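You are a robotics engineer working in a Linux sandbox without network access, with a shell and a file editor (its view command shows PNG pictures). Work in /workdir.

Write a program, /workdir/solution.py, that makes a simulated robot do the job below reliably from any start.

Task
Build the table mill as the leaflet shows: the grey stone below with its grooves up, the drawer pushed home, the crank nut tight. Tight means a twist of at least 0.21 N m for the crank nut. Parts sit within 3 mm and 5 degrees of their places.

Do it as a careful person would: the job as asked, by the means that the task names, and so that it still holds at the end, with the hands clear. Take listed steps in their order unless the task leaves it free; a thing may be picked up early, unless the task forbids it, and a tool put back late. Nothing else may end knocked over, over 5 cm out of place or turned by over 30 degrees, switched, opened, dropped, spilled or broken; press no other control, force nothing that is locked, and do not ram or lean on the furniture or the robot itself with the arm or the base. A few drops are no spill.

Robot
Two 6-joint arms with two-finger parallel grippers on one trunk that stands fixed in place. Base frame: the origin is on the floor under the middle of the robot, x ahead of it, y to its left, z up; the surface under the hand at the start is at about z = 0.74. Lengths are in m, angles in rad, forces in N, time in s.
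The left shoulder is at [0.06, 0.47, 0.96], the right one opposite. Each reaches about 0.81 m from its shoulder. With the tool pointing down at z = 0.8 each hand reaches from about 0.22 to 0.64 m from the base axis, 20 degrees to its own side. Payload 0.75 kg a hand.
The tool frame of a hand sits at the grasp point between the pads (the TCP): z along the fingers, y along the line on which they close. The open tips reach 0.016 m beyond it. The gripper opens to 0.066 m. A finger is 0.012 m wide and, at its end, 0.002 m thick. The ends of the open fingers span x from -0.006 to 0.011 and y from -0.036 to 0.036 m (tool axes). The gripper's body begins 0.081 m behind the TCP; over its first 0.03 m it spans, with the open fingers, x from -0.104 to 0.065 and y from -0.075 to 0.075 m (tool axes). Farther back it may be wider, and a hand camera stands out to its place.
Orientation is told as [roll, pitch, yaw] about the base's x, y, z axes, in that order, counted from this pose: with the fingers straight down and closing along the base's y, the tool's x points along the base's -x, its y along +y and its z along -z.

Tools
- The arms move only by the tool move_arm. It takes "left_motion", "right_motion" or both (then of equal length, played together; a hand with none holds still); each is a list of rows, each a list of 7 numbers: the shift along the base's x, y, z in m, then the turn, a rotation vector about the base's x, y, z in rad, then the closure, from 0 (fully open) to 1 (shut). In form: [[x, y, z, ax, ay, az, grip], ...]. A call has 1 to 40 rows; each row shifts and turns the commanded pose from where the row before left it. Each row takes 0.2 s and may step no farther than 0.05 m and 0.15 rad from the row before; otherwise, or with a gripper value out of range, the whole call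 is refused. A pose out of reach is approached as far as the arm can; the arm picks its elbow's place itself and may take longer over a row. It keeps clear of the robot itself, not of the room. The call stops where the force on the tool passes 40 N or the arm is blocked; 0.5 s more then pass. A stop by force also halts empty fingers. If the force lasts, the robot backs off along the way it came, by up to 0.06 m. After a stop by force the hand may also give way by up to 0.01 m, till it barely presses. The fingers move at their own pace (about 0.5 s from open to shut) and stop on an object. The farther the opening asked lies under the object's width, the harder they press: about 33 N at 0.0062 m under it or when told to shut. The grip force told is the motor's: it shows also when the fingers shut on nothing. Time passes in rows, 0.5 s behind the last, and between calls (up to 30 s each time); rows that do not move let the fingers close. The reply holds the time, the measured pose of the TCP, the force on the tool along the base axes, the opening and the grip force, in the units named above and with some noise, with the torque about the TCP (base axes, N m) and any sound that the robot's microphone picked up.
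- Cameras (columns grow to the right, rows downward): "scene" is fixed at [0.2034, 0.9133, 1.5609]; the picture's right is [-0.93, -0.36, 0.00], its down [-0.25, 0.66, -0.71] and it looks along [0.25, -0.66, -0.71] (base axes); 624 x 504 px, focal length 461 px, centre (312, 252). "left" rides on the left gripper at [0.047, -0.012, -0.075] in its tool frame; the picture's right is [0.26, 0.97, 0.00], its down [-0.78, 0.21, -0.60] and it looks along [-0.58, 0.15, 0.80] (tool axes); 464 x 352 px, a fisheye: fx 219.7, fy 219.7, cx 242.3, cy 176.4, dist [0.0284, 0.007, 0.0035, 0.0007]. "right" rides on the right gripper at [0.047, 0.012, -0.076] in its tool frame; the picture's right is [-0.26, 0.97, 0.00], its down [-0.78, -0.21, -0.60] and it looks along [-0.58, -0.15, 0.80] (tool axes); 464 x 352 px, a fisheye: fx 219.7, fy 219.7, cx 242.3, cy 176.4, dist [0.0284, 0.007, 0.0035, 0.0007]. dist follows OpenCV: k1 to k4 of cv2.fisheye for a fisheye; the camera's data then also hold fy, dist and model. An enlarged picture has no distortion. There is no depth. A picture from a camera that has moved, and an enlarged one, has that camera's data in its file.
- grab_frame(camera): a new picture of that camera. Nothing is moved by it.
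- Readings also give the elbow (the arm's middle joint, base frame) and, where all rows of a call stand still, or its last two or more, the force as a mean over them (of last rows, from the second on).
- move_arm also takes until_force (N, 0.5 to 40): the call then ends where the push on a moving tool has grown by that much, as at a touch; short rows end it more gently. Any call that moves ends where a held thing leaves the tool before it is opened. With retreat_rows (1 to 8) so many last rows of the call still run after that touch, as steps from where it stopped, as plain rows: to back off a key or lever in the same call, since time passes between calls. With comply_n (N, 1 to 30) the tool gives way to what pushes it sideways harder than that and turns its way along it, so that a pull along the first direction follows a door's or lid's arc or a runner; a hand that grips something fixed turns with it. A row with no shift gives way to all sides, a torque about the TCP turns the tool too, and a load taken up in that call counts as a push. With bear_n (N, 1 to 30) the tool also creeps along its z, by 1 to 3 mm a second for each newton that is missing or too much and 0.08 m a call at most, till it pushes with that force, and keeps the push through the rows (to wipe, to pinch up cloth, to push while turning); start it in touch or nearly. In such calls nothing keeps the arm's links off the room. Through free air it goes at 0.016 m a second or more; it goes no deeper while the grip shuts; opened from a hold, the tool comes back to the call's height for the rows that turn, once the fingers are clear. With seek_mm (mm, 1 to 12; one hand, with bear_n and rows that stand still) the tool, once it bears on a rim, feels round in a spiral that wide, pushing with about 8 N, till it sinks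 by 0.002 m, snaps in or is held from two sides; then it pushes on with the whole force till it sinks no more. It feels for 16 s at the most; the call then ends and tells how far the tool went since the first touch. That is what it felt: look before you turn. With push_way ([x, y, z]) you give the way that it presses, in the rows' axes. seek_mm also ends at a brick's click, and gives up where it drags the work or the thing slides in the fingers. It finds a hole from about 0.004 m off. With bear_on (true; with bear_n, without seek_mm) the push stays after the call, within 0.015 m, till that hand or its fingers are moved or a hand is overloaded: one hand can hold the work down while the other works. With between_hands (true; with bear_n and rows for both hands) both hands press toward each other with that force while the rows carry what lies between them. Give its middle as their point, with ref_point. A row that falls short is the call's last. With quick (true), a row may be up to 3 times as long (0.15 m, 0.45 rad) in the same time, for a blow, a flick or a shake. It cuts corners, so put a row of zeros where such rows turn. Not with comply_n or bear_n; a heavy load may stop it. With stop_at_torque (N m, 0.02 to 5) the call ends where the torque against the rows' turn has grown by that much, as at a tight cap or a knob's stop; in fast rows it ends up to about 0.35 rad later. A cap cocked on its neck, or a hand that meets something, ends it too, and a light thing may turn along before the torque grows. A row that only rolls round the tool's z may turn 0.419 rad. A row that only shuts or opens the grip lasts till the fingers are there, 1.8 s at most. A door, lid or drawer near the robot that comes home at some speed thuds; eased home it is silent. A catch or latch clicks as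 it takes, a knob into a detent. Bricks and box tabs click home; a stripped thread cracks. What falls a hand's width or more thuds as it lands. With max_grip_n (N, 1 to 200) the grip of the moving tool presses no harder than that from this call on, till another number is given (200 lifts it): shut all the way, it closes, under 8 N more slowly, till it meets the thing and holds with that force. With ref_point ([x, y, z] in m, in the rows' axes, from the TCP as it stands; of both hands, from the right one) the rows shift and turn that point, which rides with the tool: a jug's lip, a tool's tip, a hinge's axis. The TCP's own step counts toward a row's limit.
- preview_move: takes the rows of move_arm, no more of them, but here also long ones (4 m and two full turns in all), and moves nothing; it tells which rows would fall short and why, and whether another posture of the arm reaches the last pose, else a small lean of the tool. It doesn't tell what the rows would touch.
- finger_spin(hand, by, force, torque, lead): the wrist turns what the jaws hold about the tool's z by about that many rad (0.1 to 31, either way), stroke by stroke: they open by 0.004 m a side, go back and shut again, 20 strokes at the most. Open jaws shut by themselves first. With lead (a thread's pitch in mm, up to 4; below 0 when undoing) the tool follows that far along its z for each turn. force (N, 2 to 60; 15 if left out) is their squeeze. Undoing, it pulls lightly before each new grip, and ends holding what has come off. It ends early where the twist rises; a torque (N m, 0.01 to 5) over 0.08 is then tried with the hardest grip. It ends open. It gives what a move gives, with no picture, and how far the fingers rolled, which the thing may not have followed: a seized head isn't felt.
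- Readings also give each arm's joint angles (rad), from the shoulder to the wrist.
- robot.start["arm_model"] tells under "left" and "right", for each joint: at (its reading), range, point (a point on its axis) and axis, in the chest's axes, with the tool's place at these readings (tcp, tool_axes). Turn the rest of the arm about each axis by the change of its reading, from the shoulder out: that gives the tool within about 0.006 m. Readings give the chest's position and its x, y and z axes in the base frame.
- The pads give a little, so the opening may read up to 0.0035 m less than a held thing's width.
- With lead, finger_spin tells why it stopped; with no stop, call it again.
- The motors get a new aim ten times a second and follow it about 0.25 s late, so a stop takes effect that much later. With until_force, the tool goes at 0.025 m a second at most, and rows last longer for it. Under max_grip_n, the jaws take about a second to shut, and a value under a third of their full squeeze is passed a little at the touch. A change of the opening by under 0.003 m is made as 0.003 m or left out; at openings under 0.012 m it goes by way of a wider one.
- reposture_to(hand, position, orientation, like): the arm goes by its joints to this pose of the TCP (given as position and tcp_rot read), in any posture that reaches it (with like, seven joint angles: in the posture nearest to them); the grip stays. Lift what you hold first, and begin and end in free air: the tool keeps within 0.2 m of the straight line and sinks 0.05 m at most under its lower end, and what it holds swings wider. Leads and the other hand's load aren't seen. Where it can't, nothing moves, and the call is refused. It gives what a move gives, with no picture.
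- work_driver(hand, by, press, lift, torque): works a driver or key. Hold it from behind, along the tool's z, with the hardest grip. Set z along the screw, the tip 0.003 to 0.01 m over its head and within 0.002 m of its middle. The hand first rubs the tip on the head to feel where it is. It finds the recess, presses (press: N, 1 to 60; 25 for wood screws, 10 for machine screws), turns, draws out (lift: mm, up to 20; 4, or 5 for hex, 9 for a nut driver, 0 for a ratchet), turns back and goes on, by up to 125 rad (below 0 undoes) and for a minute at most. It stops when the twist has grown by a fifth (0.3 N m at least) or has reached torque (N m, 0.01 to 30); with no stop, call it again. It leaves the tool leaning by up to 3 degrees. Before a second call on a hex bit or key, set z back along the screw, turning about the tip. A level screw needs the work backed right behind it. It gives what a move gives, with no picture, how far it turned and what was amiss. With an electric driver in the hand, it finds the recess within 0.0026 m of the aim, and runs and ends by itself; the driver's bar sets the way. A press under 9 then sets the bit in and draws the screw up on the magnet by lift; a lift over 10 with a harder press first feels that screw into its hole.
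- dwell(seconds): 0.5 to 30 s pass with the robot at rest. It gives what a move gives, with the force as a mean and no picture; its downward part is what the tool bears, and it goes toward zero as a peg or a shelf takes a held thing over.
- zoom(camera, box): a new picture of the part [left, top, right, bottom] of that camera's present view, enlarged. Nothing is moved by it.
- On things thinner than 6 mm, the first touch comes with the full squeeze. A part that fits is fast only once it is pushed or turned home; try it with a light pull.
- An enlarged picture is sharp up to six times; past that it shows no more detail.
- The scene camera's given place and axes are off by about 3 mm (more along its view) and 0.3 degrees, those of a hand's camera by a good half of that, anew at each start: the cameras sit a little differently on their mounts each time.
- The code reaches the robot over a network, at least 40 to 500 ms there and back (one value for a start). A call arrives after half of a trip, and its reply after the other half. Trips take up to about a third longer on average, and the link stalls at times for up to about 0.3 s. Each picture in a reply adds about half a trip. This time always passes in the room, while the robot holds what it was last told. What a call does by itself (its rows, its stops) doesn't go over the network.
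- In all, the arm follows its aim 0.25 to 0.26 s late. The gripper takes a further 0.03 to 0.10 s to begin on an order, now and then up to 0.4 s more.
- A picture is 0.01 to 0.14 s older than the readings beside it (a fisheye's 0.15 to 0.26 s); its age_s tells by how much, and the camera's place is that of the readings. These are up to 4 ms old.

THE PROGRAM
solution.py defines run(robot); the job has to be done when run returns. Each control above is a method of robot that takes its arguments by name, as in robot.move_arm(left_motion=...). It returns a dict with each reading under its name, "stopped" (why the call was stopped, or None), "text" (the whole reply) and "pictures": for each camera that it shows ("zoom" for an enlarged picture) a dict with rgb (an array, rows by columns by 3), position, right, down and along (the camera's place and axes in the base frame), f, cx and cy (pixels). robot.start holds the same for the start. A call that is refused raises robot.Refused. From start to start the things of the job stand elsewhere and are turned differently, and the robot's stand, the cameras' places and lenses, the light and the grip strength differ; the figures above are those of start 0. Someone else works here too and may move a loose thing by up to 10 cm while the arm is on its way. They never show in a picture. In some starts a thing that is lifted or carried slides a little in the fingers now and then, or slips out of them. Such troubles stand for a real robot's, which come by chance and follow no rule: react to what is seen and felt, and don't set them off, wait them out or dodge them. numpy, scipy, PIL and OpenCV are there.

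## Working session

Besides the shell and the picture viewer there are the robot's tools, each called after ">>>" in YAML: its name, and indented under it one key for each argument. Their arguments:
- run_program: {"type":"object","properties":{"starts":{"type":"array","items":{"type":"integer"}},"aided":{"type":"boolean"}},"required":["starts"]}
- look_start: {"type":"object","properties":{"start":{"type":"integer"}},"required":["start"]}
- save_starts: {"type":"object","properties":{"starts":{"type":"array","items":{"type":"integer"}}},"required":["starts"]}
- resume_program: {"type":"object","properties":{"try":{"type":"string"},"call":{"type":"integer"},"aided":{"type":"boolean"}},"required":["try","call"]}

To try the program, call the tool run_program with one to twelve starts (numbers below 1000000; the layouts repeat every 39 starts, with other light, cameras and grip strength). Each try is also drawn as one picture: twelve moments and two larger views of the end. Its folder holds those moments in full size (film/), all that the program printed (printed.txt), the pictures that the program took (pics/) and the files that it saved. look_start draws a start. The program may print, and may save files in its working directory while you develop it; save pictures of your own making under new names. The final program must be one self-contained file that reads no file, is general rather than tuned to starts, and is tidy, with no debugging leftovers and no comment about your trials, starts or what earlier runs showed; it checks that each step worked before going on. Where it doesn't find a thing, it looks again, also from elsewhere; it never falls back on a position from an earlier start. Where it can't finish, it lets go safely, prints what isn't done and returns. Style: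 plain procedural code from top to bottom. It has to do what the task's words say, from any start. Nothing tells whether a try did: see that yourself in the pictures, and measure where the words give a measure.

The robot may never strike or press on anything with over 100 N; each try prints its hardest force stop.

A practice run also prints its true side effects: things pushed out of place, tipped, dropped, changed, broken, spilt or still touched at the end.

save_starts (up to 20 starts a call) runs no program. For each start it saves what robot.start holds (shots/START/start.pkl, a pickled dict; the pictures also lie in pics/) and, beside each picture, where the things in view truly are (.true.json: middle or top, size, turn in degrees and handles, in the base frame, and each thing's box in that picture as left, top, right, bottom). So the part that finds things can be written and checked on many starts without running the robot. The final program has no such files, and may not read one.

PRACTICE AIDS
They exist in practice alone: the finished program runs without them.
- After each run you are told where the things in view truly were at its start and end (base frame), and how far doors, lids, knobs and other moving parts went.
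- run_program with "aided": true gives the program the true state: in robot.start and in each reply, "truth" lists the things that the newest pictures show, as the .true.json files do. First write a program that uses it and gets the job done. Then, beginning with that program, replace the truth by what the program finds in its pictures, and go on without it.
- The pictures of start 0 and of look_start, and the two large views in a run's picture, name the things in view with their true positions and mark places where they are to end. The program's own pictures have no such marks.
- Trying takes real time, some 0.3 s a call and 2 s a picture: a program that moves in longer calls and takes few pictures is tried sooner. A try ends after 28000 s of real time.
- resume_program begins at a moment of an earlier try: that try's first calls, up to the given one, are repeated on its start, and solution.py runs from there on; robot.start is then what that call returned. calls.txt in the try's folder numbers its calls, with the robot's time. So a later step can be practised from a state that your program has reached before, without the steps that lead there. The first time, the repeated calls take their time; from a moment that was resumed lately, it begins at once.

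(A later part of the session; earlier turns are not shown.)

>>> run_program:
  starts: [71,0]

```text
start 71: the program ran to its end; ended at 286 s after 181 calls; force stops 1, the hardest at 40 N; side effects: none; picture: runs/051_start71/film.png
truly, at the start (base frame, m): flour drawer middle [0.308, -0.028, 0.768], turned 179.0 degrees; bed stone middle [0.587, 0.339, 0.764], turned -98.0 degrees; mill spindle middle [0.35, 0.52, 0.784], turned -90.0 degrees; iron rynd middle [0.285, 0.332, 0.759], turned 112.0 degrees; runner stone middle [0.42, 0.327, 0.767], turned 46.0 degrees; stone case middle [0.534, 0.554, 0.789], turned -110.0 degrees; brass damsel middle [0.553, 0.421, 0.779], turned -22.0 degrees; turned leg middle [0.35, -0.165, 0.817], turned -90.0 degrees; turned leg middle [0.35, -0.215, 0.817], turned -90.0 degrees; turned leg middle [0.35, -0.265, 0.817], turned -90.0 degrees; turned leg middle [0.35, -0.315, 0.817], turned -90.0 degrees; hopper frame middle [0.487, -0.307, 0.758], turned -104.0 degrees; mill hopper middle [0.602, -0.136, 0.788], turned 175.0 degrees; hopper lid middle [0.455, -0.075, 0.767], turned -90.0 degrees; crank handle middle [0.315, 0.183, 0.775], turned -68.0 degrees; crank nut middle [0.36, 0.025, 0.761], turned -90.0 degrees
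truly, at the end (base frame, m): flour drawer middle [0.467, 0.156, 0.776], turned -90.0 degrees; bed stone middle [0.587, 0.339, 0.764], turned -98.0 degrees; mill spindle middle [0.35, 0.52, 0.784], turned -90.0 degrees; iron rynd middle [0.285, 0.332, 0.759], turned 112.0 degrees; runner stone middle [0.42, 0.327, 0.767], turned 46.0 degrees; stone case middle [0.534, 0.554, 0.789], turned -110.0 degrees; brass damsel middle [0.553, 0.421, 0.779], turned -22.0 degrees; turned leg middle [0.35, -0.165, 0.817], turned -90.0 degrees; turned leg middle [0.35, -0.215, 0.817], turned -90.0 degrees; turned leg middle [0.35, -0.265, 0.817], turned -90.0 degrees; turned leg middle [0.35, -0.315, 0.817], turned -90.0 degrees; hopper frame middle [0.487, -0.307, 0.758], turned -104.0 degrees; mill hopper middle [0.602, -0.136, 0.788], turned 175.0 degrees; hopper lid middle [0.455, -0.075, 0.767], turned -90.0 degrees; crank handle middle [0.335, 0.412, 0.775], turned 25.0 degrees; crank nut middle [0.36, 0.025, 0.761], turned -90.0 degrees
Trying anew: the left arm stopped in row 3 (left hand): the force on the tool passed its limit at 40 N (the readings are from after the stop).
['bed', 'spindle', 'rynd', 'runner', 'case', 'damsel', 'leg1', 'leg2', 'leg3', 'leg4', 'frame', 'hopper', 'crank', 'lid', 'nut', 'tightening']

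start 0: the program ran to its end; ended at 240 s after 129 calls; force stops 0; side effects: none; picture: runs/051_start0/film.png
truly, at the start (base frame, m): flour drawer middle [0.305, -0.043, 0.768], turned 116.0 degrees; bed stone middle [0.597, 0.356, 0.764], turned -52.0 degrees; mill spindle middle [0.35, 0.52, 0.784], turned -90.0 degrees; iron rynd middle [0.296, 0.436, 0.759], turned 98.0 degrees; runner stone middle [0.424, 0.34, 0.767], turned 158.0 degrees; stone case middle [0.54, 0.53, 0.789], turned -103.0 degrees; brass damsel middle [0.393, 0.47, 0.779], turned 149.0 degrees; turned leg middle [0.35, -0.165, 0.817], turned -90.0 degrees; turned leg middle [0.35, -0.215, 0.817], turned -90.0 degrees; turned leg middle [0.35, -0.265, 0.817], turned -90.0 degrees; turned leg middle [0.35, -0.315, 0.817], turned -90.0 degrees; hopper frame middle [0.521, -0.32, 0.758], turned 8.0 degrees; mill hopper middle [0.627, -0.109, 0.788], turned -151.0 degrees; hopper lid middle [0.455, -0.075, 0.767], turned -90.0 degrees; crank handle middle [0.292, 0.558, 0.775], turned 65.0 degrees; crank nut middle [0.36, 0.025, 0.761], turned -90.0 degrees
truly, at the end (base frame, m): flour drawer middle [0.467, 0.156, 0.776], turned -90.0 degrees; bed stone middle [0.597, 0.356, 0.764], turned -52.0 degrees; mill spindle middle [0.35, 0.52, 0.784], turned -90.0 degrees; iron rynd middle [0.296, 0.436, 0.759], turned 98.0 degrees; runner stone middle [0.424, 0.34, 0.767], turned 158.0 degrees; stone case middle [0.54, 0.53, 0.789], turned -103.0 degrees; brass damsel middle [0.393, 0.47, 0.779], turned 149.0 degrees; turned leg middle [0.35, -0.165, 0.817], turned -90.0 degrees; turned leg middle [0.35, -0.215, 0.817], turned -90.0 degrees; turned leg middle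 [0.35, -0.265, 0.817], turned -90.0 degrees; turned leg middle [0.35, -0.315, 0.817], turned -90.0 degrees; hopper frame middle [0.521, -0.32, 0.758], turned 7.0 degrees; mill hopper middle [0.627, -0.109, 0.788], turned -151.0 degrees; hopper lid middle [0.455, -0.075, 0.767], turned -90.0 degrees; crank handle middle [0.292, 0.558, 0.775], turned 65.0 degrees; crank nut middle [0.369, -0.059, 0.761], turned -90.0 degrees
Trying anew: the nut is not where it should be.
['bed', 'spindle', 'rynd', 'runner', 'case', 'damsel', 'leg1', 'leg2', 'leg3', 'leg4', 'frame', 'hopper', 'crank', 'lid', 'nut', 'tightening']
```

```bash
cd /workdir; sed -n '/> clear_runners/,$p' runs/051_start71/log.txt | grep -v "calibrate" | cut -c1-170 | head -60; echo; sed -n '/> clear_runners/,$p' runs/051_start0/log.txt | grep -v "calibrate" | cut -c1-170 | head -40
```

```text
[85 153 42] > clear_runners
[85 153 43]  > take crank 0.045
[86 159 44]   travel (1) left [0 2 -2.6 3.6 6.9 2.4]
[88 159 46]   measure crank True score 0.65 l:0.65/243 s:0.66/300 moved [0 0.1 0.2 0 -2 0.6]
[88 159 46]   settle (0) left [0.1 1.2 -6.2 3.2 8 4.3]
[90 164 46]   slide (2) left left -1.0 [1.6 1.1 1.1 5 1.9 11.8] [-1.1 -0.8 2.5]
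[91 164 46]   measure crank True score 0.61 l:0.61/287 moved [-0.1 0.1 -0.1 0.9 1 1]
[91 164 46]   settle (0) left [0.9 0.9 -0.8 6.7 4.6 12.8]
[94 168 47]   slide (3) left left -0.3 [0.2 -0.9 0.3 5.5 0.8 15.1] [-0.2 -1.6 2.7]
[94 168 47]   settle (0) left [0.2 -0.9 0.3 5.5 0.8 15.1]
[95 169 47]   set_opening (1) left 0.0 -> 15.1
[99 175 47]   slide (4) left left -0.6 [-0.8 0.6 -0.6 -29 -20.5 -9.5] [0.1 0.2 -5.8]
[101 175 48]   measure crank True score 0.60 l:0.55/300 s:0.64/294 moved [-0.6 0.1 1.3 2.2 -14.4 -4.6]
[101 175 48]  > put_away left
[102 183 49]   travel (1) left [-0.1 2.7 -2.3 1.4 5.5 -5]
[116 201 49]   REPLY stopped in row 3 (left hand): the force on the tool passed its limit at 40 N (the readings are from after the stop); the commanded pose is now the me
[116 201 49]   ! Setback the left arm stopped in row 3 (left hand): the force on the tool passed its limit at 40 N (the readings are from after the stop)
[116 201 49]  ! Setback the left arm stopped in row 3 (left hand): the force on the tool passed its limit at 40 N (the readings are from after the stop)
[116 201 49] PRINT Trying anew: the left arm stopped in row 3 (left hand): the force on the tool passed its limit at 40 N (the readings are from after the stop).
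[116 201 49] > take_stock
[119 205 49]  slide (3) left left 0.0 [-1 -0.5 0 -8.4 -14.4 -7.5] [0.4 1.6 -7.1]
[122 209 49]  slide (3) left left 0.2 [-0.3 -0.2 0.2 -4.6 0 -2.9] [0.1 1.9 -6.2]
[123 212 49]  travel (1) right [-1.4 -1.5 -5.4 -9.7 3.1 -0.6]
[124 212 49]  check_base 0.71/695 [0.1 0 0.3]
[127 212 51]  measure crank True score 0.60 l:0.58/300 s:0.63/300 moved [-0.3 -2.2 9.8 -10.5 -3.3 50.8]
[135 212 51]  measure drawer True score 0.80 s:0.79/224 s:0.81/190 s:0.79/165 s:0.79/234 moved [0.5 -1.7 -0.9 -12.8 -1.6 4.1]
[135 212 51]  OFF drawer [0.3 -1.9 -1 -10.6 -5.1] yaw -0.6 free
[135 212 51]  measure bed True score 0.73 s:0.71/172 s:0.74/233 s:0.72/290 s:0.73/253 moved [-0.2 0.3 0.3 0.1 1 0]
[135 212 51]  measure spindle True score 0.71 s:0.68/36 s:0.74/30 moved [0.2 -0.1 0 1.5 -0.7 0]
[135 212 51]  measure rynd True score 0.76 s:0.75/160 s:0.76/137 moved [0.1 0 0 1.2 -1.3 0]
[135 212 51]  measure case True score 0.75 s:0.75/300 s:0.76/300 moved [-0.2 0.2 0.2 0 1.1 -0.6]
[135 212 51]  measure damsel True score 0.56 s:0.56/58 s:0.56/79 s:0.56/99 s:0.54/87 moved [0 0.1 0 1.5 1.2 0]
[135 212 52]  measure hopper True score 0.74 s:0.74/300 s:0.77/300 s:0.73/300 s:0.74/300 moved [-0.4 1.3 0.7 0.7 -0.9 0.8]
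[135 212 52]  measure nut True score 0.72 s:0.76/75 s:0.75/65 s:0.68/57 s:0.58/43 moved [0 -0.1 -0.1 -3.5 -1.2 -5.6]
[135 212 52] > put_away left
[136 220 52]  travel (1) left [-1.2 2.2 -0.1 2.5 -6.4 2.5]
[147 234 52]  slide (11) left left 19.1 [-2.1 0.7 -19.1 20.7 6.6 5] [-5.8 0.1 32.1]
[148 235 52]  relax (1) left [-1.3 -0.3 2.7]
[149 236 52]  set_opening (1) left 26.0 -> 26.0
[151 238 52]  slide (2) left left 0.5 [-0.2 -0.3 0.5 -4.1 -8.7 1.3] [2.9 -0.6 -4.3]
[153 241 52]  slide (2) left left -0.2 [-0.4 -1.6 -0.2 -10.2 -8 -6.6] [2.2 0.5 -3.7]
[153 241 52] > push_drawer left 0.07473589118051871
[154 249 53]  travel (1) left [-0.3 0.2 0.4 -2.1 -0.6 0.5]
[156 252 53]  settle (1) left [0.5 0 0.5 4 4.5 -4.5]
[158 254 53]  slide (2) left left -0.4 [-0.5 0.6 0.5 12.5 -3.2 -3.2] [-1.6 2.5 2.2]
[167 265 53]  slide (9) left left -0.6 [-0.6 0.7 -0.5 10 -9.3 -6] [-3.4 4.6 2.5]
[171 269 53]  slide (4) left left 8.4 [8.3 3.8 1 5.9 -19.2 10.4] [-4.7 -0.5 -0.7]
[174 274 53]  slide (3) left left 0.2 [-0.8 0.2 -1.1 -3 -11.5 -6.4] [4.1 -4.8 -4.1]
[175 274 53]  check_base 0.72/700 [0 0 -0.2]
[178 274 56]  measure drawer True score 0.61 l:0.57/141 r:0.65/117 s:0.61/120 moved [2.7 2.3 1 4.9 10.4 4.6]
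[179 274 56] PRINT ['bed', 'spindle', 'rynd', 'runner', 'case', 'damsel', 'leg1', 'leg2', 'leg3', 'leg4', 'frame', 'hopper', 'crank', 'lid', 'nut', 'tightening']
[180 284 56] travel (1) left [1.4 2.7 2.6 1.7 -8.1 1.6]
[181 286 56] travel (1) right [0 -3.4 5.9 13.2 -6.1 1.9]
[181 286 56] END MB 386

[81 162 44] > clear_runners
[81 162 45]  > take nut 0.045
[82 168 45]   travel (1) right [1.4 0.4 -2.3 4.3 -0.4 -1.7]
[83 173 45]   travel (1) left [-0.9 0.8 -2 1 -2.5 -12.3]
[85 173 46]   measure nut False score 0.03 l:0.04/90 s:0.02/143 moved [0 0 0 0 0 0]
[87 173 48]   measure nut False score 0.02 r:0.02/131 s:0.02/143 moved [0 0 0 0 0 0]
[88 179 48]   set_opening (1) left 40.8 -> 40.7
[89 180 48]   slide (1) left left 0.1 [-0.1 0.6 -0.1 -0.8 -0.9 9] [-5.8 7.8 -0.2]
[90 181 48]   slide (1) left left 0.3 [0.4 -0.5 0.4 -14 -9.5 8.6] [-1.9 1.8 -2.5]
[90 181 48]   ! Setback the nut is not where it should be
[90 181 48]  ! Setback the nut is not where it should be
[90 181 48] PRINT Trying anew: the nut is not where it should be.
[90 181 48] > take_stock
[91 185 49]  travel (1) left [-1.1 1 -0.3 0.6 3.4 4.2]
[92 187 49]  travel (1) right [-0.1 -2.5 2.8 -2.2 -1 -1.9]
[93 187 49]  check_base 0.72/700 [0 0 0]
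[102 187 49]  measure drawer True score 0.77 s:0.76/258 s:0.76/216 s:0.77/269 s:0.83/126 moved [0.2 -1.4 -0.9 -16.3 -4.6 6.4]
[102 187 49]  OFF drawer [1 -1.7 -0.9 -13.1 -5.7] yaw 0.9 free
[102 187 49]  measure bed True score 0.73 s:0.78/246 s:0.70/300 s:0.72/300 moved [-0.5 0.6 0.9 0 1.8 0]
[102 187 49]  measure spindle True score 0.65 s:0.65/35 moved [-0.1 -0.1 0 0.2 -0.6 0]
[102 187 49]  measure rynd True score 0.78 s:0.79/188 s:0.77/185 moved [-0.1 0.1 0.1 0.2 0.6 0]
[102 187 49]  measure runner True score 0.71 s:0.71/300 s:0.72/289 s:0.71/300 moved [-0.4 0.5 1 -3.4 1.7 0]
[102 187 49]  measure case True score 0.71 s:0.70/300 s:0.72/300 moved [0.2 -0.2 -0.5 -0.5 -0.5 1.2]
[102 187 50]  measure damsel True score 0.68 s:0.70/112 s:0.66/95 s:0.70/63 moved [-0.1 0 0 1.5 -0.1 0]
[102 187 50]  measure leg1 True score 0.64 s:0.63/128 s:0.65/110 moved [-0.1 0.1 0 2.1 -0.8 0]
[102 187 50]  measure leg2 True score 0.52 s:0.53/91 s:0.50/78 moved [0 0.1 0 2.3 0.5 0]
[102 187 50]  measure leg3 True score 0.59 s:0.58/87 s:0.62/55 moved [-0.1 0.3 0 1.6 1.6 0]
[102 187 50]  measure leg4 True score 0.67 s:0.63/83 s:0.81/25 moved [-0.1 0.2 0.1 3.2 -1.4 0]
[102 187 50]  measure frame True score 0.74 s:0.75/300 s:0.73/300 s:0.75/300 s:0.74/300 moved [-0.2 0.6 0.3 0 -0.3 0.4]
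[102 187 50]  measure hopper True score 0.69 s:0.67/300 s:0.71/300 s:0.68/300 moved [-0.8 2 1.5 1.6 -0.7 0.2]
[102 187 50]  measure crank True score 0.67 s:0.67/227 moved [-0.2 0.8 1.7 2.2 -0.9 0.4]
[102 187 50]  measure lid True score 0.69 s:0.69/257 s:0.68/219 s:0.88/104 s:0.57/186 moved [0.3 -1.1 -0.9 -0.1 -0.2 -1.1]
[102 187 55] > push_drawer left 0.0739900071874381
[103 202 55]  travel (1) left [0.9 -0.3 0.1 -2.7 1.6 5.4]
[105 205 55]  settle (1) left [1.5 -1 0.6 -7.1 4.8 -2.9]
[107 207 55]  slide (2) left left -0.2 [0 1.1 -0.4 -0.6 4.7 -4.6] [-3 4.6 3.8]
[115 218 55]  slide (8) left left -0.2 [-0.2 0.1 0 -6.8 2.3 -6.1] [-4.2 3.5 3.1]
[119 222 55]  slide (4) left left 8.3 [8.3 2.8 1.5 -10.2 -4.4 8] [-6.1 0.6 2.6]
[122 227 55]  slide (3) left left 0.3 [-0.4 0.3 -0.2 -20.1 -2.6 -5.3] [3.5 -4.5 -5]
[123 227 55]  check_base 0.71/700 [0 0 0.1]
```

```bash
cd /workdir; ls; wc -l src/*.py; cat build.sh; ls runs | tail -20
```

```text
build.sh
dev
pics
runs
shots
solution.py
src
start0
tmp
   177 src/10_geom.py
   136 src/20_models.py
   211 src/30_vision.py
   279 src/40_arm.py
   181 src/50_look.py
   239 src/55_find.py
   471 src/60_plan.py
   257 src/70_act.py
   254 src/75_finish.py
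   267 src/80_job.py
  2472 total
#!/bin/bash
# ./build.sh [extra files]  -> dev build;  ./build.sh final -> final build
cd /workdir
if [ "$1" = final ]; then cat src/*.py > solution.py; else (echo "import os; os.environ['OMP_NUM_THREADS']=os.environ['OPENBLAS_NUM_THREADS']='1'"; cat src/*.py dev/hooks.py "$@") > solution.py; fi
python3 -c "import ast;ast.parse(open('/workdir/solution.py').read())"
046_start56
046_start57
046_start59
047_start60
047_start63
047_start64
047_start67
047_start68
047_start69
047_start71
047_start72
047_start74
047_start75
047_start76
047_start77
048_start69
049_start69
050_start69
051_start0
051_start71
```

```bash
cd /workdir; cat src/70_act.py
```

```text
# ---------------------------------------------------------------- taking and setting down

TIPS = np.array([2.5, 0, 10]) * MM      # between the fingertips, in the tool's frame
SHUT = 1.2 * MM                         # fingers that read less hold nothing
HOVER = 1.0 * MM                        # how far over its seat a part is let go


def choose_home(hand):
    """A posture in which the arm hides little of the table from the scene camera."""
    side = 1 if hand == 'left' else -1
    options = np.array([(-1.4, 0.3)] + [(waist, out) for waist in (1.1, 1.5, 1.7, 1.9) for out in (0.3, 0.44)])
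    homes = [pose(ARM[hand]['shoulder'], rot_z(side * waist)) @ pose([out, 0, 0.17], TOOL_DOWN)
             for waist, out in options]
    spots = np.concatenate([grid([0.47, y], 0.21, 0.03) for y in (-0.2, 0.1, 0.4)])
    hides = [hidden(RIG['scene']['T'][:3, 3], spots, posed_bodies(hand, [T], FULL_OPENING)).mean() for T in homes]
    ARM[hand]['home'] = homes[np.argmin(20 * np.array(hides) + options @ [0.1, 6])]


def go_home(hand):
    travel(hand, ARM[hand]['home'])


def travel(hand, T):
    """Takes the tool to T through free air."""
    vias, other = plan_way(hand, joints_for(hand, T)), OTHER[hand]
    if vias is None and not ARM[other]['held'] and norm(miss(other, ARM[other]['home'])[:3]) > 0.05:
        pass_through(other, plan_way(other, joints_for(other, ARM[other]['home'])))
        vias = plan_way(hand, joints_for(hand, T))
    pass_through(hand, vias)


def pass_through(hand, vias):
    """Goes from posture to posture, slowly where the arm is nearly stretched."""
    if vias is None:
        raise Setback(f'there is no clear way for the {hand} arm')
    arm = ARM[hand]
    path = [arm['q']]
    arm['aim'] = arm['q'] + arm['slack'] + droop(hand, arm['q'])
    for a, b in zip(path + vias, vias):
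        for share in np.linspace(0, 1, int(stretch(hand, a, b) / (0.022 if arm['held'] else 0.03)) + 3)[1:]:
            q = a + (b - a) * share * share * (3 - 2 * share)
            path += list(np.linspace(path[-1], q, 2 + (q[2] < 0.9) + (q[2] < 0.7))[1:])
    follow(hand, path[1:], 1)
    arm['sag'] = arm['aim'] - arm['q'] - arm['slack']


def make_room(hand, busy):
    """Gets the idle hand out of the way of the busy bodies."""
    if gap(arm_bodies(hand), busy, 0.045) < 0.045:
        go_home(hand)


def sees(hand, points, busy, sight):
    """Whether the hand's camera has a good view of the points from where it is, and from across that sight."""
    T = lens_of(hand)['T']
    look = points.mean(0) - T[:3, 3]
    covered = hidden(T[:3, 3], points, fixed_bodies() + busy + hand_bodies(tool_pose(hand), FULL_OPENING, False))
    facing = unit(look) @ T[:3, 2] > 0.85 and abs(unit(look) @ sight) < 0.75
    return facing and norm(look) < 0.42 and covered.mean() < 0.3


def stand_by(hand, busy, points, sight):
    """Takes the idle hand, if it can, to where it sees the points and is clear of the busy bodies."""
    if not sees(hand, points, busy, sight):
        T = plan_lookout(hand, points, busy + arm_bodies(OTHER[hand]), sight)
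        vias = None if T is None else plan_way(hand, joints_for(hand, T))
        if vias:
            ARM[hand]['grip'] = 0.0
            pass_through(hand, vias)


def check_hold(hand, cameras=(), scale=1.0):
    """Sees how the part sits in the hand. It can shift between the fingers, and swivel about their closing line."""
    name, T = ARM[hand]['held'], tool_pose(hand)
    if ARM[hand]['width'] < SHUT:
        raise Setback(f'the {kind(name)} has slipped out of the {hand} hand')
    tips = apply(T, TIPS)
    prior = np.kron(np.eye(2), T[:3, :3]) @ spread_of([2 * MM, 1 * MM, 2 * MM], [0.025, 0.05, 0.03])
    swivels = [twist(np.r_[0, 0, 0, angle * T[:3, 1]], tips) for angle in (-1.2, -0.8, -0.4, 0.4, 0.8, 1.2)]
    if not measure(name, views(name, hand, cameras), scale * prior, tips, motions=swivels):
        raise Setback(f'the {kind(name)} is not to be made out in the {hand} hand')


def has_moved(T, before):
    way = difference(T, before)
    return norm(way[:3]) > 0.01 or norm(way[3:]) > 0.2


def reach_round(name, taking, prior):
    """Brings the open hand from nearby round the part, guided by its camera."""
    hand, away, planned = taking['hand'], taking['away'], PLACE[name]
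    for cameras, share in ((['scene'], 0.4), ([], 0)):
        confirm(name, hand, cameras, prior * (1 if cameras else 0.5))
        if has_moved(PLACE[name], planned):
            raise Setback(f'the {kind(name)} has moved')
        T = PLACE[name] @ taking['G']
        if share:
            settle(hand, shifted(T, 0.9 * away), 3 * MM, TIPS, 3, 0.016)
            left = slide(hand, shifted(T, share * away), 0.015, point=TIPS)
        else:
            settle(hand, shifted(T, 0.35 * away), 1.8 * MM, TIPS, 3, 0.035)
            left = slide(hand, T, 0.007, point=TIPS, askew=0.05)
        if left > 3.5 * MM:
            raise Setback(f'the {hand} hand met something on its way to the {kind(name)}')
    settle(hand, T, 1.2 * MM, TIPS, 3, 0.05)


def back_away(hand, opening, away):
    """Opens the fingers and draws them clear."""
    T = tool_pose(hand)
    set_opening(hand, opening)
    slide(hand, shifted(T, 0.3 * away), 0.007, point=TIPS, askew=0.06)
    slide(hand, shifted(T, away), 0.018, point=TIPS, askew=0.06)


def close_on(name, taking, prior):
    """Takes hold of the part, from the mat or from the other hand."""
    hand, arm, giver = taking['hand'], ARM[taking['hand']], holder(name)
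    arm['grip'] = float(max(0, 1 - taking['opening'] / FULL_OPENING))
    near = shifted(PLACE[name] @ taking['G'], taking['away'])
    travel(hand, near)
    try:
        reach_round(name, taking, prior)
        in_hand = inv(tool_pose(hand)) @ PLACE[name]
        set_opening(hand, 0)
        if abs(arm['width'] - taking['width'] + 1.5 * MM) > 4 * MM or arm['width'] < SHUT:
            raise Setback(f'the {hand} hand missed the {kind(name)}')
    except Setback:
        gone_in = norm(miss(hand, near)[:3]) / norm(taking['away'])
        back_away(hand, taking['opening'], taking['away'] * np.clip(gone_in, 0.2, 1))
        raise
    in_hand[1, 3] = inv(taking['G'])[1, 3]
    if giver:
        ARM[giver]['held'] = None
    arm.update(held=name, in_hand=in_hand)
    carry_along(hand)


def lift(hand, height):
    point = ARM[hand]['in_hand'][:3, 3] if ARM[hand]['held'] else TIPS
    return slide(hand, shifted(tool_pose(hand), height * UP), 0.012, 20, point, 0.06)


def take(name, taking, rise):
    hand, T = taking['hand'], PLACE[name] @ taking['G']
    make_room(OTHER[hand], posed_bodies(hand, [T, shifted(T, taking['away'])], taking['opening']))
    close_on(name, taking, lying_prior(name, PLACE[name]))
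    lift(hand, rise)
    if name not in HEAVY:
        check_hold(hand, ['scene'])


def hand_over(giver, plan):
    name, taker, planned = ARM[giver]['held'], OTHER[giver], ARM[giver]['in_hand']
    part = MESH[kind(name)], plan['tool'] @ planned
    make_room(taker, posed_bodies(giver, [plan['tool']], FULL_OPENING) + [part])
    travel(giver, plan['tool'])
    settle(giver, plan['tool'], 4 * MM, tries=2, askew=0.04)
    check_hold(giver, ['scene'])
    if not has_moved(ARM[giver]['in_hand'], planned):
        close_on(name, plan['taking'], spread_of(2.5 * MM, 0.025))
        relax(giver)
        back_away(giver, plan['opening'], plan['away'])
        check_hold(taker, [giver])


def set_down(hand, plan, clear, entry, aside=0):
    """Lowers the held part onto its seat. From clear upward it is free of everything; at entry its fit begins, so
    far aside of the seat. Leaves it in the hand if it has slid there so that the plan no longer holds."""
    arm, name, seat, planned = ARM[hand], ARM[hand]['held'], plan['seat'], ARM[hand]['in_hand']
    m, cameras, (span, askew) = MESH[kind(name)], [OTHER[hand], 'scene'], FITS[kind(name)]
    last, drop = (-1.5 * MM, 0.9 * MM) if kind(name) in SLIM else (HOVER, 3.2 * MM)

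    def tool_at(height, shift=0):
        return within_reach(hand, shifted(seat, height * UP + shift) @ inv(arm['in_hand']), foot())

    def foot():
        return arm['in_hand'][:3, 3]

    def height():
        """Of the fit's highest point over the seat."""
        return (PLACE[name] - seat)[2, 3] + span * MM * lean(inv(seat) @ PLACE[name])

    def enter(lead, bias):
        settle(hand, tool_at(entry + 9 * MM, lead), 2 * MM, foot(), 4, min(askew, 0.025))
        slide(hand, tool_at(entry + 3 * MM, lead), 0.004, point=foot(), askew=1.25 * askew)
        settle(hand, tool_at(entry + 2 * MM, lead), 1.0 * MM, foot(), 4, 1.25 * askew)
        slide(hand, tool_at(max(entry - 10 * MM, HOVER), bias), 0.005, 5, foot(), 0.08)
        check_hold(hand, cameras)
        return height() < max(entry - 5 * MM, 3.2 * MM)

    def at_rest(leeway, lowered):
        off = difference(PLACE[name], seat)
        shares = norm(off[:2]) / (1.1 * MM), height() / max(drop, lowered * 0.8 * MM), norm(off[3:]) / askew
        return max(shares) < 1 + leeway

    def come_to_rest(leeway):
        for tries in range(4):
            if at_rest(tries * leeway, tries):
                return True
            if (PLACE[name] - seat)[2, 3] > 3 * MM:
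                slide(hand, tool_at(HOVER), 0.005, 5, foot(), 1.5 * askew)
            settle(hand, tool_at(last), 0.9 * MM, foot(), 1, 0.75 * askew)
            reached = np.clip((PLACE[name] - seat)[2, 3], last, HOVER)
            settle(hand, tool_at(reached), 0.9 * MM, foot(), 2, 0.75 * askew)
            check_hold(hand, cameras, 0.5)
        return at_rest(4 * leeway, 3)

    busy = posed_bodies(hand, [tool_at(0), tool_at(clear + 0.03), shifted(tool_at(0), plan['away'])], plan['opening'])
    make_room(OTHER[hand], busy)
    travel(hand, tool_at(clear + 0.03))
    stand_by(OTHER[hand], busy, apply(shifted(seat, entry * UP), dots(m, 0.012)),
             unit(apply(seat, m['centre']) - apply(tool_at(0), arm['mount'][:3, 3])))
    check_hold(hand, cameras)
    if has_moved(arm['in_hand'], planned):
        return
    settle(hand, tool_at(clear + 0.022), 2.5 * MM, foot(), 4, 0.014)
    if slide(hand, tool_at(entry + 12 * MM), 0.01, 10, foot()) > 8 * MM:
        lift(hand, clear - entry + 0.02)
        raise Setback(f'something is in the way of the {kind(name)}')
    bias = np.zeros(3)
    for attempt in range(7):
        check_hold(hand, cameras, 0.5)
        if has_moved(arm['in_hand'], planned):
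            lift(hand, clear - entry + 0.02)
            return
        lead = aside + bias + rot_z(2.4 * attempt)[:, 0] * (attempt > 2) * 1.3 * MM
        if not enter(lead, bias):
            off = (PLACE[name] - seat)[:3, 3] - aside
            bias = np.clip(0.7 * bias - 0.5 * off * [1, 1, 0], -1.5 * MM, 1.5 * MM)
        elif come_to_rest((0.07 if kind(name) in SLIM else 0.25) * (1 + attempt)):
            break
        relax(hand)
        slide(hand, tool_at(entry + 14 * MM, aside), 0.008, 10, foot())
    else:
        raise Setback(f'the {kind(name)} does not go onto its seat')
    relax(hand, np.eye(6)[0])
    arm['held'] = None
    PLACE[name][2, 3] = seat[2, 3]
    back_away(hand, plan['opening'], plan['away'])
    confirm(name, hand, cameras, spread_of(2 * MM, 0.025))


def put_away(hand):
    """Lowers what the hand holds onto a free spot of the mat, however it lies in the fingers, and lets go."""
    arm, name = ARM[hand], ARM[hand]['held']
    plan = plan_laying(hand, name, hold_of(hand))[1]
    if plan is None:
        raise Setback(f'there is no place to put the {kind(name)} down')
    T = plan['seat'] @ inv(arm['in_hand'])
    travel(hand, shifted(T, 0.06 * UP))
    slide(hand, shifted(T, -0.02 * UP), 0.006, 3, TIPS)
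    relax(hand)
    arm['held'] = None
    back_away(hand, plan['opening'], plan['away'])
```

```bash
cd /workdir; cat src/40_arm.py
```

```text
# ---------------------------------------------------------------- the arms

UPPER_ARM, FOREARM, HAND_LENGTH, ELBOW_BEND = 0.3058, 0.3000, 0.1997, 0.1960
LEAST_BEND = 0.27
FULL_OPENING = 0.066
TOOL_DOWN = np.diag([-1.0, 1.0, -1.0])
OTHER = dict(left='right', right='left')
JOINT_ENDS = np.array([[-3.0, -1.78, 0.45, -3.0, 0.03, -3.0], [3.0, 1.21, 3.05, 3.0, 2.18, 3.0]])
FRICTION = np.array([3.8, 11.0, 5.0, 2.5, 1.8, 3.0]) * 1e-3    # how far a joint trails its aim, rad
DROOP = np.array([[0, 48, 0, 0, 0, 0], [0, 20, 38, 54, 54, 0]]) * 1e-3    # per lever of elbow and of hand, rad / m
SPRING = 450                                                   # of the tool, up and down, N / m
PACE = 0.005                                                   # a row's step near things, m

# What separates the true tool from its reading: six joint offsets, a shift of the arm, a shift of the tool, and a
# remainder (shift, turn) that holds only near the present posture.
ERROR_SPREAD = np.r_[0.010, 0.015, 0.015, [0.04] * 3, [0.008] * 3, [0.002] * 3, [0.0009] * 3, [0.003] * 3]

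ARM = {}       # hand -> what is known of that arm
PLACE = {}     # name of a thing -> its pose
RIG = {}       # the robot, the scene camera, and how far the job has got


class Setback(Exception):
    """A step did not go as meant, and has to be planned anew."""


class Slip(Setback):
    """The fingers lost what they gripped."""


def pointing(az, tilt, roll):
    """The tool's axes with its fingers tilted from straight down toward that heading, and rolled; in degrees."""
    return rot_z(az * DEG) @ rot_y(-tilt * DEG) @ TOOL_DOWN @ rot_z(roll * DEG)


def chain(hand, q):
    """The tool's pose, and the joints' places and axes, at joint angles q."""
    shoulder = ARM[hand]['shoulder']
    waist = rot_z(q[0])
    elbow = shoulder + waist @ rot_y(q[1] + ELBOW_BEND)[:, 2] * UPPER_ARM
    forearm = waist @ rot_y(q[1] + q[2])
    wrist = elbow + forearm[:, 2] * FOREARM
    rolled = forearm @ rot_z(q[3])
    R = rolled @ rot_y(q[4]) @ rot_z(q[5])
    return (pose(wrist + R[:, 2] * HAND_LENGTH, R), np.array([shoulder, shoulder, elbow, wrist, wrist, wrist]),
            np.array([UP, waist[:, 1], waist[:, 1], forearm[:, 2], rolled[:, 1], R[:, 2]]))


def solve(hand, p, R, least_bend=0.0):
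    """Joint angles for (arrays of) tool positions and orientations; out of reach, the arm is stretched that far."""
    w = p - R[..., 2] * HAND_LENGTH - ARM[hand]['shoulder']
    waist = np.arctan2(w[..., 1], w[..., 0])
    cosine = ((w * w).sum(-1) - UPPER_ARM ** 2 - FOREARM ** 2) / (2 * UPPER_ARM * FOREARM)
    elbow = np.arccos(np.clip(cosine, -1, np.cos(least_bend)))
    upper = (np.arctan2(np.hypot(w[..., 0], w[..., 1]), w[..., 2])
             - np.arctan2(FOREARM * np.sin(elbow), UPPER_ARM + FOREARM * np.cos(elbow)))
    c, s = np.cos(waist)[..., None], np.sin(waist)[..., None]
    out, y = c * R[..., 0, :] + s * R[..., 1, :], c * R[..., 1, :] - s * R[..., 0, :]
    c, s = np.cos(upper + elbow)[..., None], np.sin(upper + elbow)[..., None]
    x, z = c * out - s * R[..., 2, :], s * out + c * R[..., 2, :]
    return np.stack([waist, upper - ELBOW_BEND, elbow + ELBOW_BEND, np.arctan2(y[..., 2], x[..., 2]),
                     np.arccos(np.clip(z[..., 2], -1, 1)), np.arctan2(z[..., 1], -z[..., 0])], -1)


def jacobian(hand, q, point):
    _, places, axes = chain(hand, q)
    return np.c_[np.cross(axes, point - places), axes].T


def droop(hand, q):
    """How far the joints give way under the arm's own weight."""
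    T, places, axes = chain(hand, q)
    weights = np.array([places[2], apply(T, -HAND_LENGTH / 2 * UP)])
    return (DROOP * np.cross(axes, weights[:, None] - places)[..., 2]).sum(0)


def tool_pose(hand, q=None):
    """Where the tool truly is when the joints read q."""
    error = ARM[hand]['error']
    T = chain(hand, (ARM[hand]['q'] if q is None else q) + error[:6])[0]
    return pose(T[:3, 3] + error[6:9] + T[:3, :3] @ error[9:12] + error[12:15], rot(error[15:]) @ T[:3, :3])


def joints_for(hand, T):
    """What the joints read when the tool is truly at T (one pose or an array of them)."""
    error = ARM[hand]['error']
    R = rot(-error[15:]) @ T[..., :3, :3]
    return solve(hand, T[..., :3, 3] - error[6:9] - R @ error[9:12] - error[12:15], R) - error[:6]


def hand_bodies(T, width, camera=True):
    fingers = [(m, T @ pose([0, side * width / 2, 0])) for side in (1, -1) for m in FINGER[side]]
    return fingers + [(PALM, T)] + [(CAMERA_MOUNT, T)] * camera


def link_bodies(hand, q):
    q = q + ARM[hand]['error'][:6]
    shoulder, elbow = chain(hand, q)[1][1:3] + ARM[hand]['error'][6:9]
    return [(UPPER_LINK, pose(shoulder, rot_z(q[0]) @ rot_y(q[1]))),
            (FORE_LINK, pose(elbow, rot_z(q[0]) @ rot_y(q[1] + q[2])))]


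def arm_bodies(hand, q=None):
    q = ARM[hand]['q'] if q is None else q
    return hand_bodies(tool_pose(hand, q), ARM[hand]['width']) + link_bodies(hand, q)


def carry_along(hand):
    if ARM[hand]['held']:
        PLACE[ARM[hand]['held']] = tool_pose(hand) @ ARM[hand]['in_hand']


def take_reading(hand, T):
    """Notes the tool's read pose. The error's remainder fades with the way that the arm has gone."""
    arm = ARM[hand]
    q = solve(hand, T[:3, 3], T[:3, :3])
    way = norm(q - arm['q'])
    keep = np.r_[np.ones(12), np.full(6, np.exp(-way / 0.7 - min(10 * way, 0.06)))]
    arm['error'] = arm['error'] * keep
    arm['doubt'] = arm['doubt'] * np.outer(keep, keep) + np.diag((1 - keep ** 2) * ERROR_SPREAD ** 2)
    arm['q'] = q
    carry_along(hand)


def read_pose(reply, hand):
    turn = Rotation.from_euler('xyz', reply[hand + '_tcp_rot']).as_matrix()
    return pose(reply[hand + '_position'], turn @ TOOL_DOWN)


def note(reply):
    for hand, arm in ARM.items():
        take_reading(hand, read_pose(reply, hand))
        arm['width'] = reply[hand + '_width']
        force = reply.get(hand + '_mean force', reply[hand + '_wrist_force'])
        arm['wrench'] = np.r_[force, reply[hand + '_ft_torque']]


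def connect(robot):
    RIG.update(robot=robot, scene=picture(robot.start['pictures']['scene']), mounted=[], tight=False, lost={},
               friction=[], whim=0.0)
    for hand in OTHER:
        T = read_pose(robot.start, hand)
        lens = picture(robot.start['pictures'][hand])
        ARM[hand] = dict(shoulder=np.add(robot.start['chest position'], robot.start['arm_model'][hand]['point'][1]),
                         error=np.zeros(18), doubt=np.diag(ERROR_SPREAD ** 2), slack=np.zeros(6), grip=0.0, held=None,
                         lens=lens, told_mount=inv(T) @ lens['T'], mount=inv(T) @ lens['T'])
        ARM[hand]['q'] = ARM[hand]['aim'] = solve(hand, T[:3, 3], T[:3, :3])
    note(robot.start)


# ---------------------------------------------------------------- moving

def stretch(hand, a, b):
    """About how far any point of the hand goes between two postures."""
    way = difference(chain(hand, a)[0], chain(hand, b)[0])
    return max(norm(way[:3]) + 0.12 * norm(way[3:]), 0.12 * np.abs(a - b).max())


def send(hand, aims, rest=0, **options):
    """Leads the motors' aim through these joint angles. Returns why the arm stopped early, if it did."""
    arm = ARM[hand]
    before = chain(hand, arm['aim'])[0]
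    rows = []
    for aim in aims:
        T = chain(hand, aim)[0]
        aim = np.clip(solve(hand, T[:3, 3], T[:3, :3], LEAST_BEND) if aim[2] < 0.5 else aim, *JOINT_ENDS)
        T = chain(hand, aim)[0]
        step = difference(T, before)
        count = int(max(norm(step[:3]) / 0.049, norm(step[3:]) / 0.148)) + 1
        rows += [[*(step / count).tolist(), arm['grip']]] * count
        before, arm['aim'] = T, aim
    rows += [[0, 0, 0, 0, 0, 0, arm['grip']]] * rest
    for first in range(0, len(rows), 40):
        reply = RIG['robot'].move_arm(**{hand + '_motion': rows[first:first + 40]}, **options)
        note(reply)
        if reply['stopped'] or 'out of reach' in reply['text']:
            arm.update(aim=arm['q'], slack=np.zeros(6))
            return reply['stopped'] or 'is at the end of its reach'
    return None


def halt_if(hand, stopped):
    if stopped:
        raise (Slip if 'left the tool' in stopped else Setback)(f'the {hand} arm {stopped.split(";")[0]}')


def follow(hand, path, rest=0, **options):
    """Takes the joints through the path, allowing for their friction and droop."""
    arm = ARM[hand]
    at, aim, aims = arm['q'], arm['aim'], []
    for q in path:
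        step = q - at
        slack = np.clip(arm['slack'] + step * FRICTION / 0.0005, -FRICTION, FRICTION)
        aim = aim + step + slack - arm['slack'] + droop(hand, q) - droop(hand, at)
        aims.append(aim)
        at, arm['slack'] = q, slack
    halt_if(hand, send(hand, aims, rest, **options))


def set_opening(hand, width, **options):
    ARM[hand]['grip'] = float(np.clip(1 - width / FULL_OPENING, 0, 1))
    send(hand, [], 1, **options)


def relax(hand, joints=1):
    """Takes the motors' aim to where the tool, as it stands, presses no more. joints: which of them yield."""
    arm = ARM[hand]
    send(hand, [arm['aim'] + joints * (arm['q'] + arm['sag'] - arm['aim'])], 1)
    arm['slack'] = arm['slack'] * (1 - joints)


def within_reach(hand, T, point):
    """The pose T, tipped about this point of the tool if that is needed to keep the elbow bent."""
    centre, wrist = apply(T, [point, -HAND_LENGTH * UP])
    lever = np.cross(wrist - centre, unit(ARM[hand]['shoulder'] - wrist))
    for angle in np.arange(0, 0.25, 0.004):
        tipped = twist(np.r_[0, 0, 0, angle * unit(lever)], centre) @ T
        if joints_for(hand, tipped)[2] > 0.56:
            break
    return tipped


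def miss(hand, T, point=(0, 0, 0)):
    """Shift of a point of the tool, and turn, that are left to reach T."""
    return difference(T @ pose(point), tool_pose(hand) @ pose(point))


def nudge(hand, T, point=(0, 0, 0), askew=0.022):
    """One short move that takes a point of the tool to where it is at T. The arm makes small turns inexactly, so
    unless the tool is more askew than that, the aim is only shifted, by what does best against the friction."""
    arm, left = ARM[hand], miss(hand, T, point)
    q, aim, slack = arm['q'], arm['aim'], arm['slack']
    if norm(left[3:]) > askew:
        follow(hand, np.linspace(q, joints_for(hand, T), int(norm(left[:3]) / PACE) + 2)[1:], 1)
        return
    aimed = chain(hand, aim)[0]
    effect = jacobian(hand, q, apply(chain(hand, q)[0], point))
    cause = np.linalg.inv(jacobian(hand, aim, aimed[:3, 3]))[:, :3]
    rng = np.random.default_rng(0)
    bands = FRICTION * rng.uniform(0.8, 1.3, (24, 6))
    slacks = bands * np.clip(1.1 * slack / FRICTION + 0.2 * rng.normal(size=(24, 6)), -1, 1)
    shift = left[:3]
    for spread in (6, 3, 1.5, 0.7, 0.3):
        shifts = shift + spread * MM * np.r_[np.zeros((1, 3)), rng.normal(size=(200, 3))]
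        leads = slacks + (shifts @ cause.T)[:, None]
        misses = ((leads - np.clip(leads, -bands, bands)) @ effect.T - left) * [1, 1, 0.5, 0.02, 0.02, 0.02]
        shift = shifts[(misses ** 2).sum((1, 2)).argmin()]
    shares = np.linspace(0, 1, int(norm(left[:3]) / PACE) + 2)[1:, None]
    halt_if(hand, send(hand, [solve(hand, p, aimed[:3, :3]) for p in aimed[:3, 3] + shares * shift], 1))
    moved, asked = arm['q'] - q, arm['aim'] - aim
    arm['slack'] = np.where((moved * asked > 0) & (np.abs(moved) > 0.005), np.sign(moved) * FRICTION,
                            np.clip(slack + asked - moved, -FRICTION, FRICTION))


def settle(hand, T, within=1.0 * MM, point=(0, 0, 0), tries=6, askew=0.022):
    """Brings the tool to T, so that this point of it is right to within that much sideways."""
    for _ in range(tries):
        left = miss(hand, T, point)
        if norm(left[3:]) < askew and norm(left[:3] * [1, 1, 0.4]) < within:
            return
        nudge(hand, T, point, askew)


def slide(hand, T, stride=0.012, push=4.0, point=(0, 0, 0), askew=0.035):
    """Moves a point of the tool straight to where it is at T, stride by stride, unless something holds it back with
    about that force. Returns how much of the way is left."""
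    way = miss(hand, T, point)[:3]
    length, direction = norm(way), unit(way)
    done, behind = 0.0, 0.0
    for _ in range(int(length / stride) + 14):
        goal = min(done + stride, length)
        nudge(hand, shifted(T, (goal - length) * direction), point, askew)
        before, done = done, length - miss(hand, T, point)[:3] @ direction
        behind = behind + goal - done if done - before < 0.6 * (goal - before) else 0.0
        if done > length - 1.2 * MM or behind * SPRING > push:
            break
    return length - done
```

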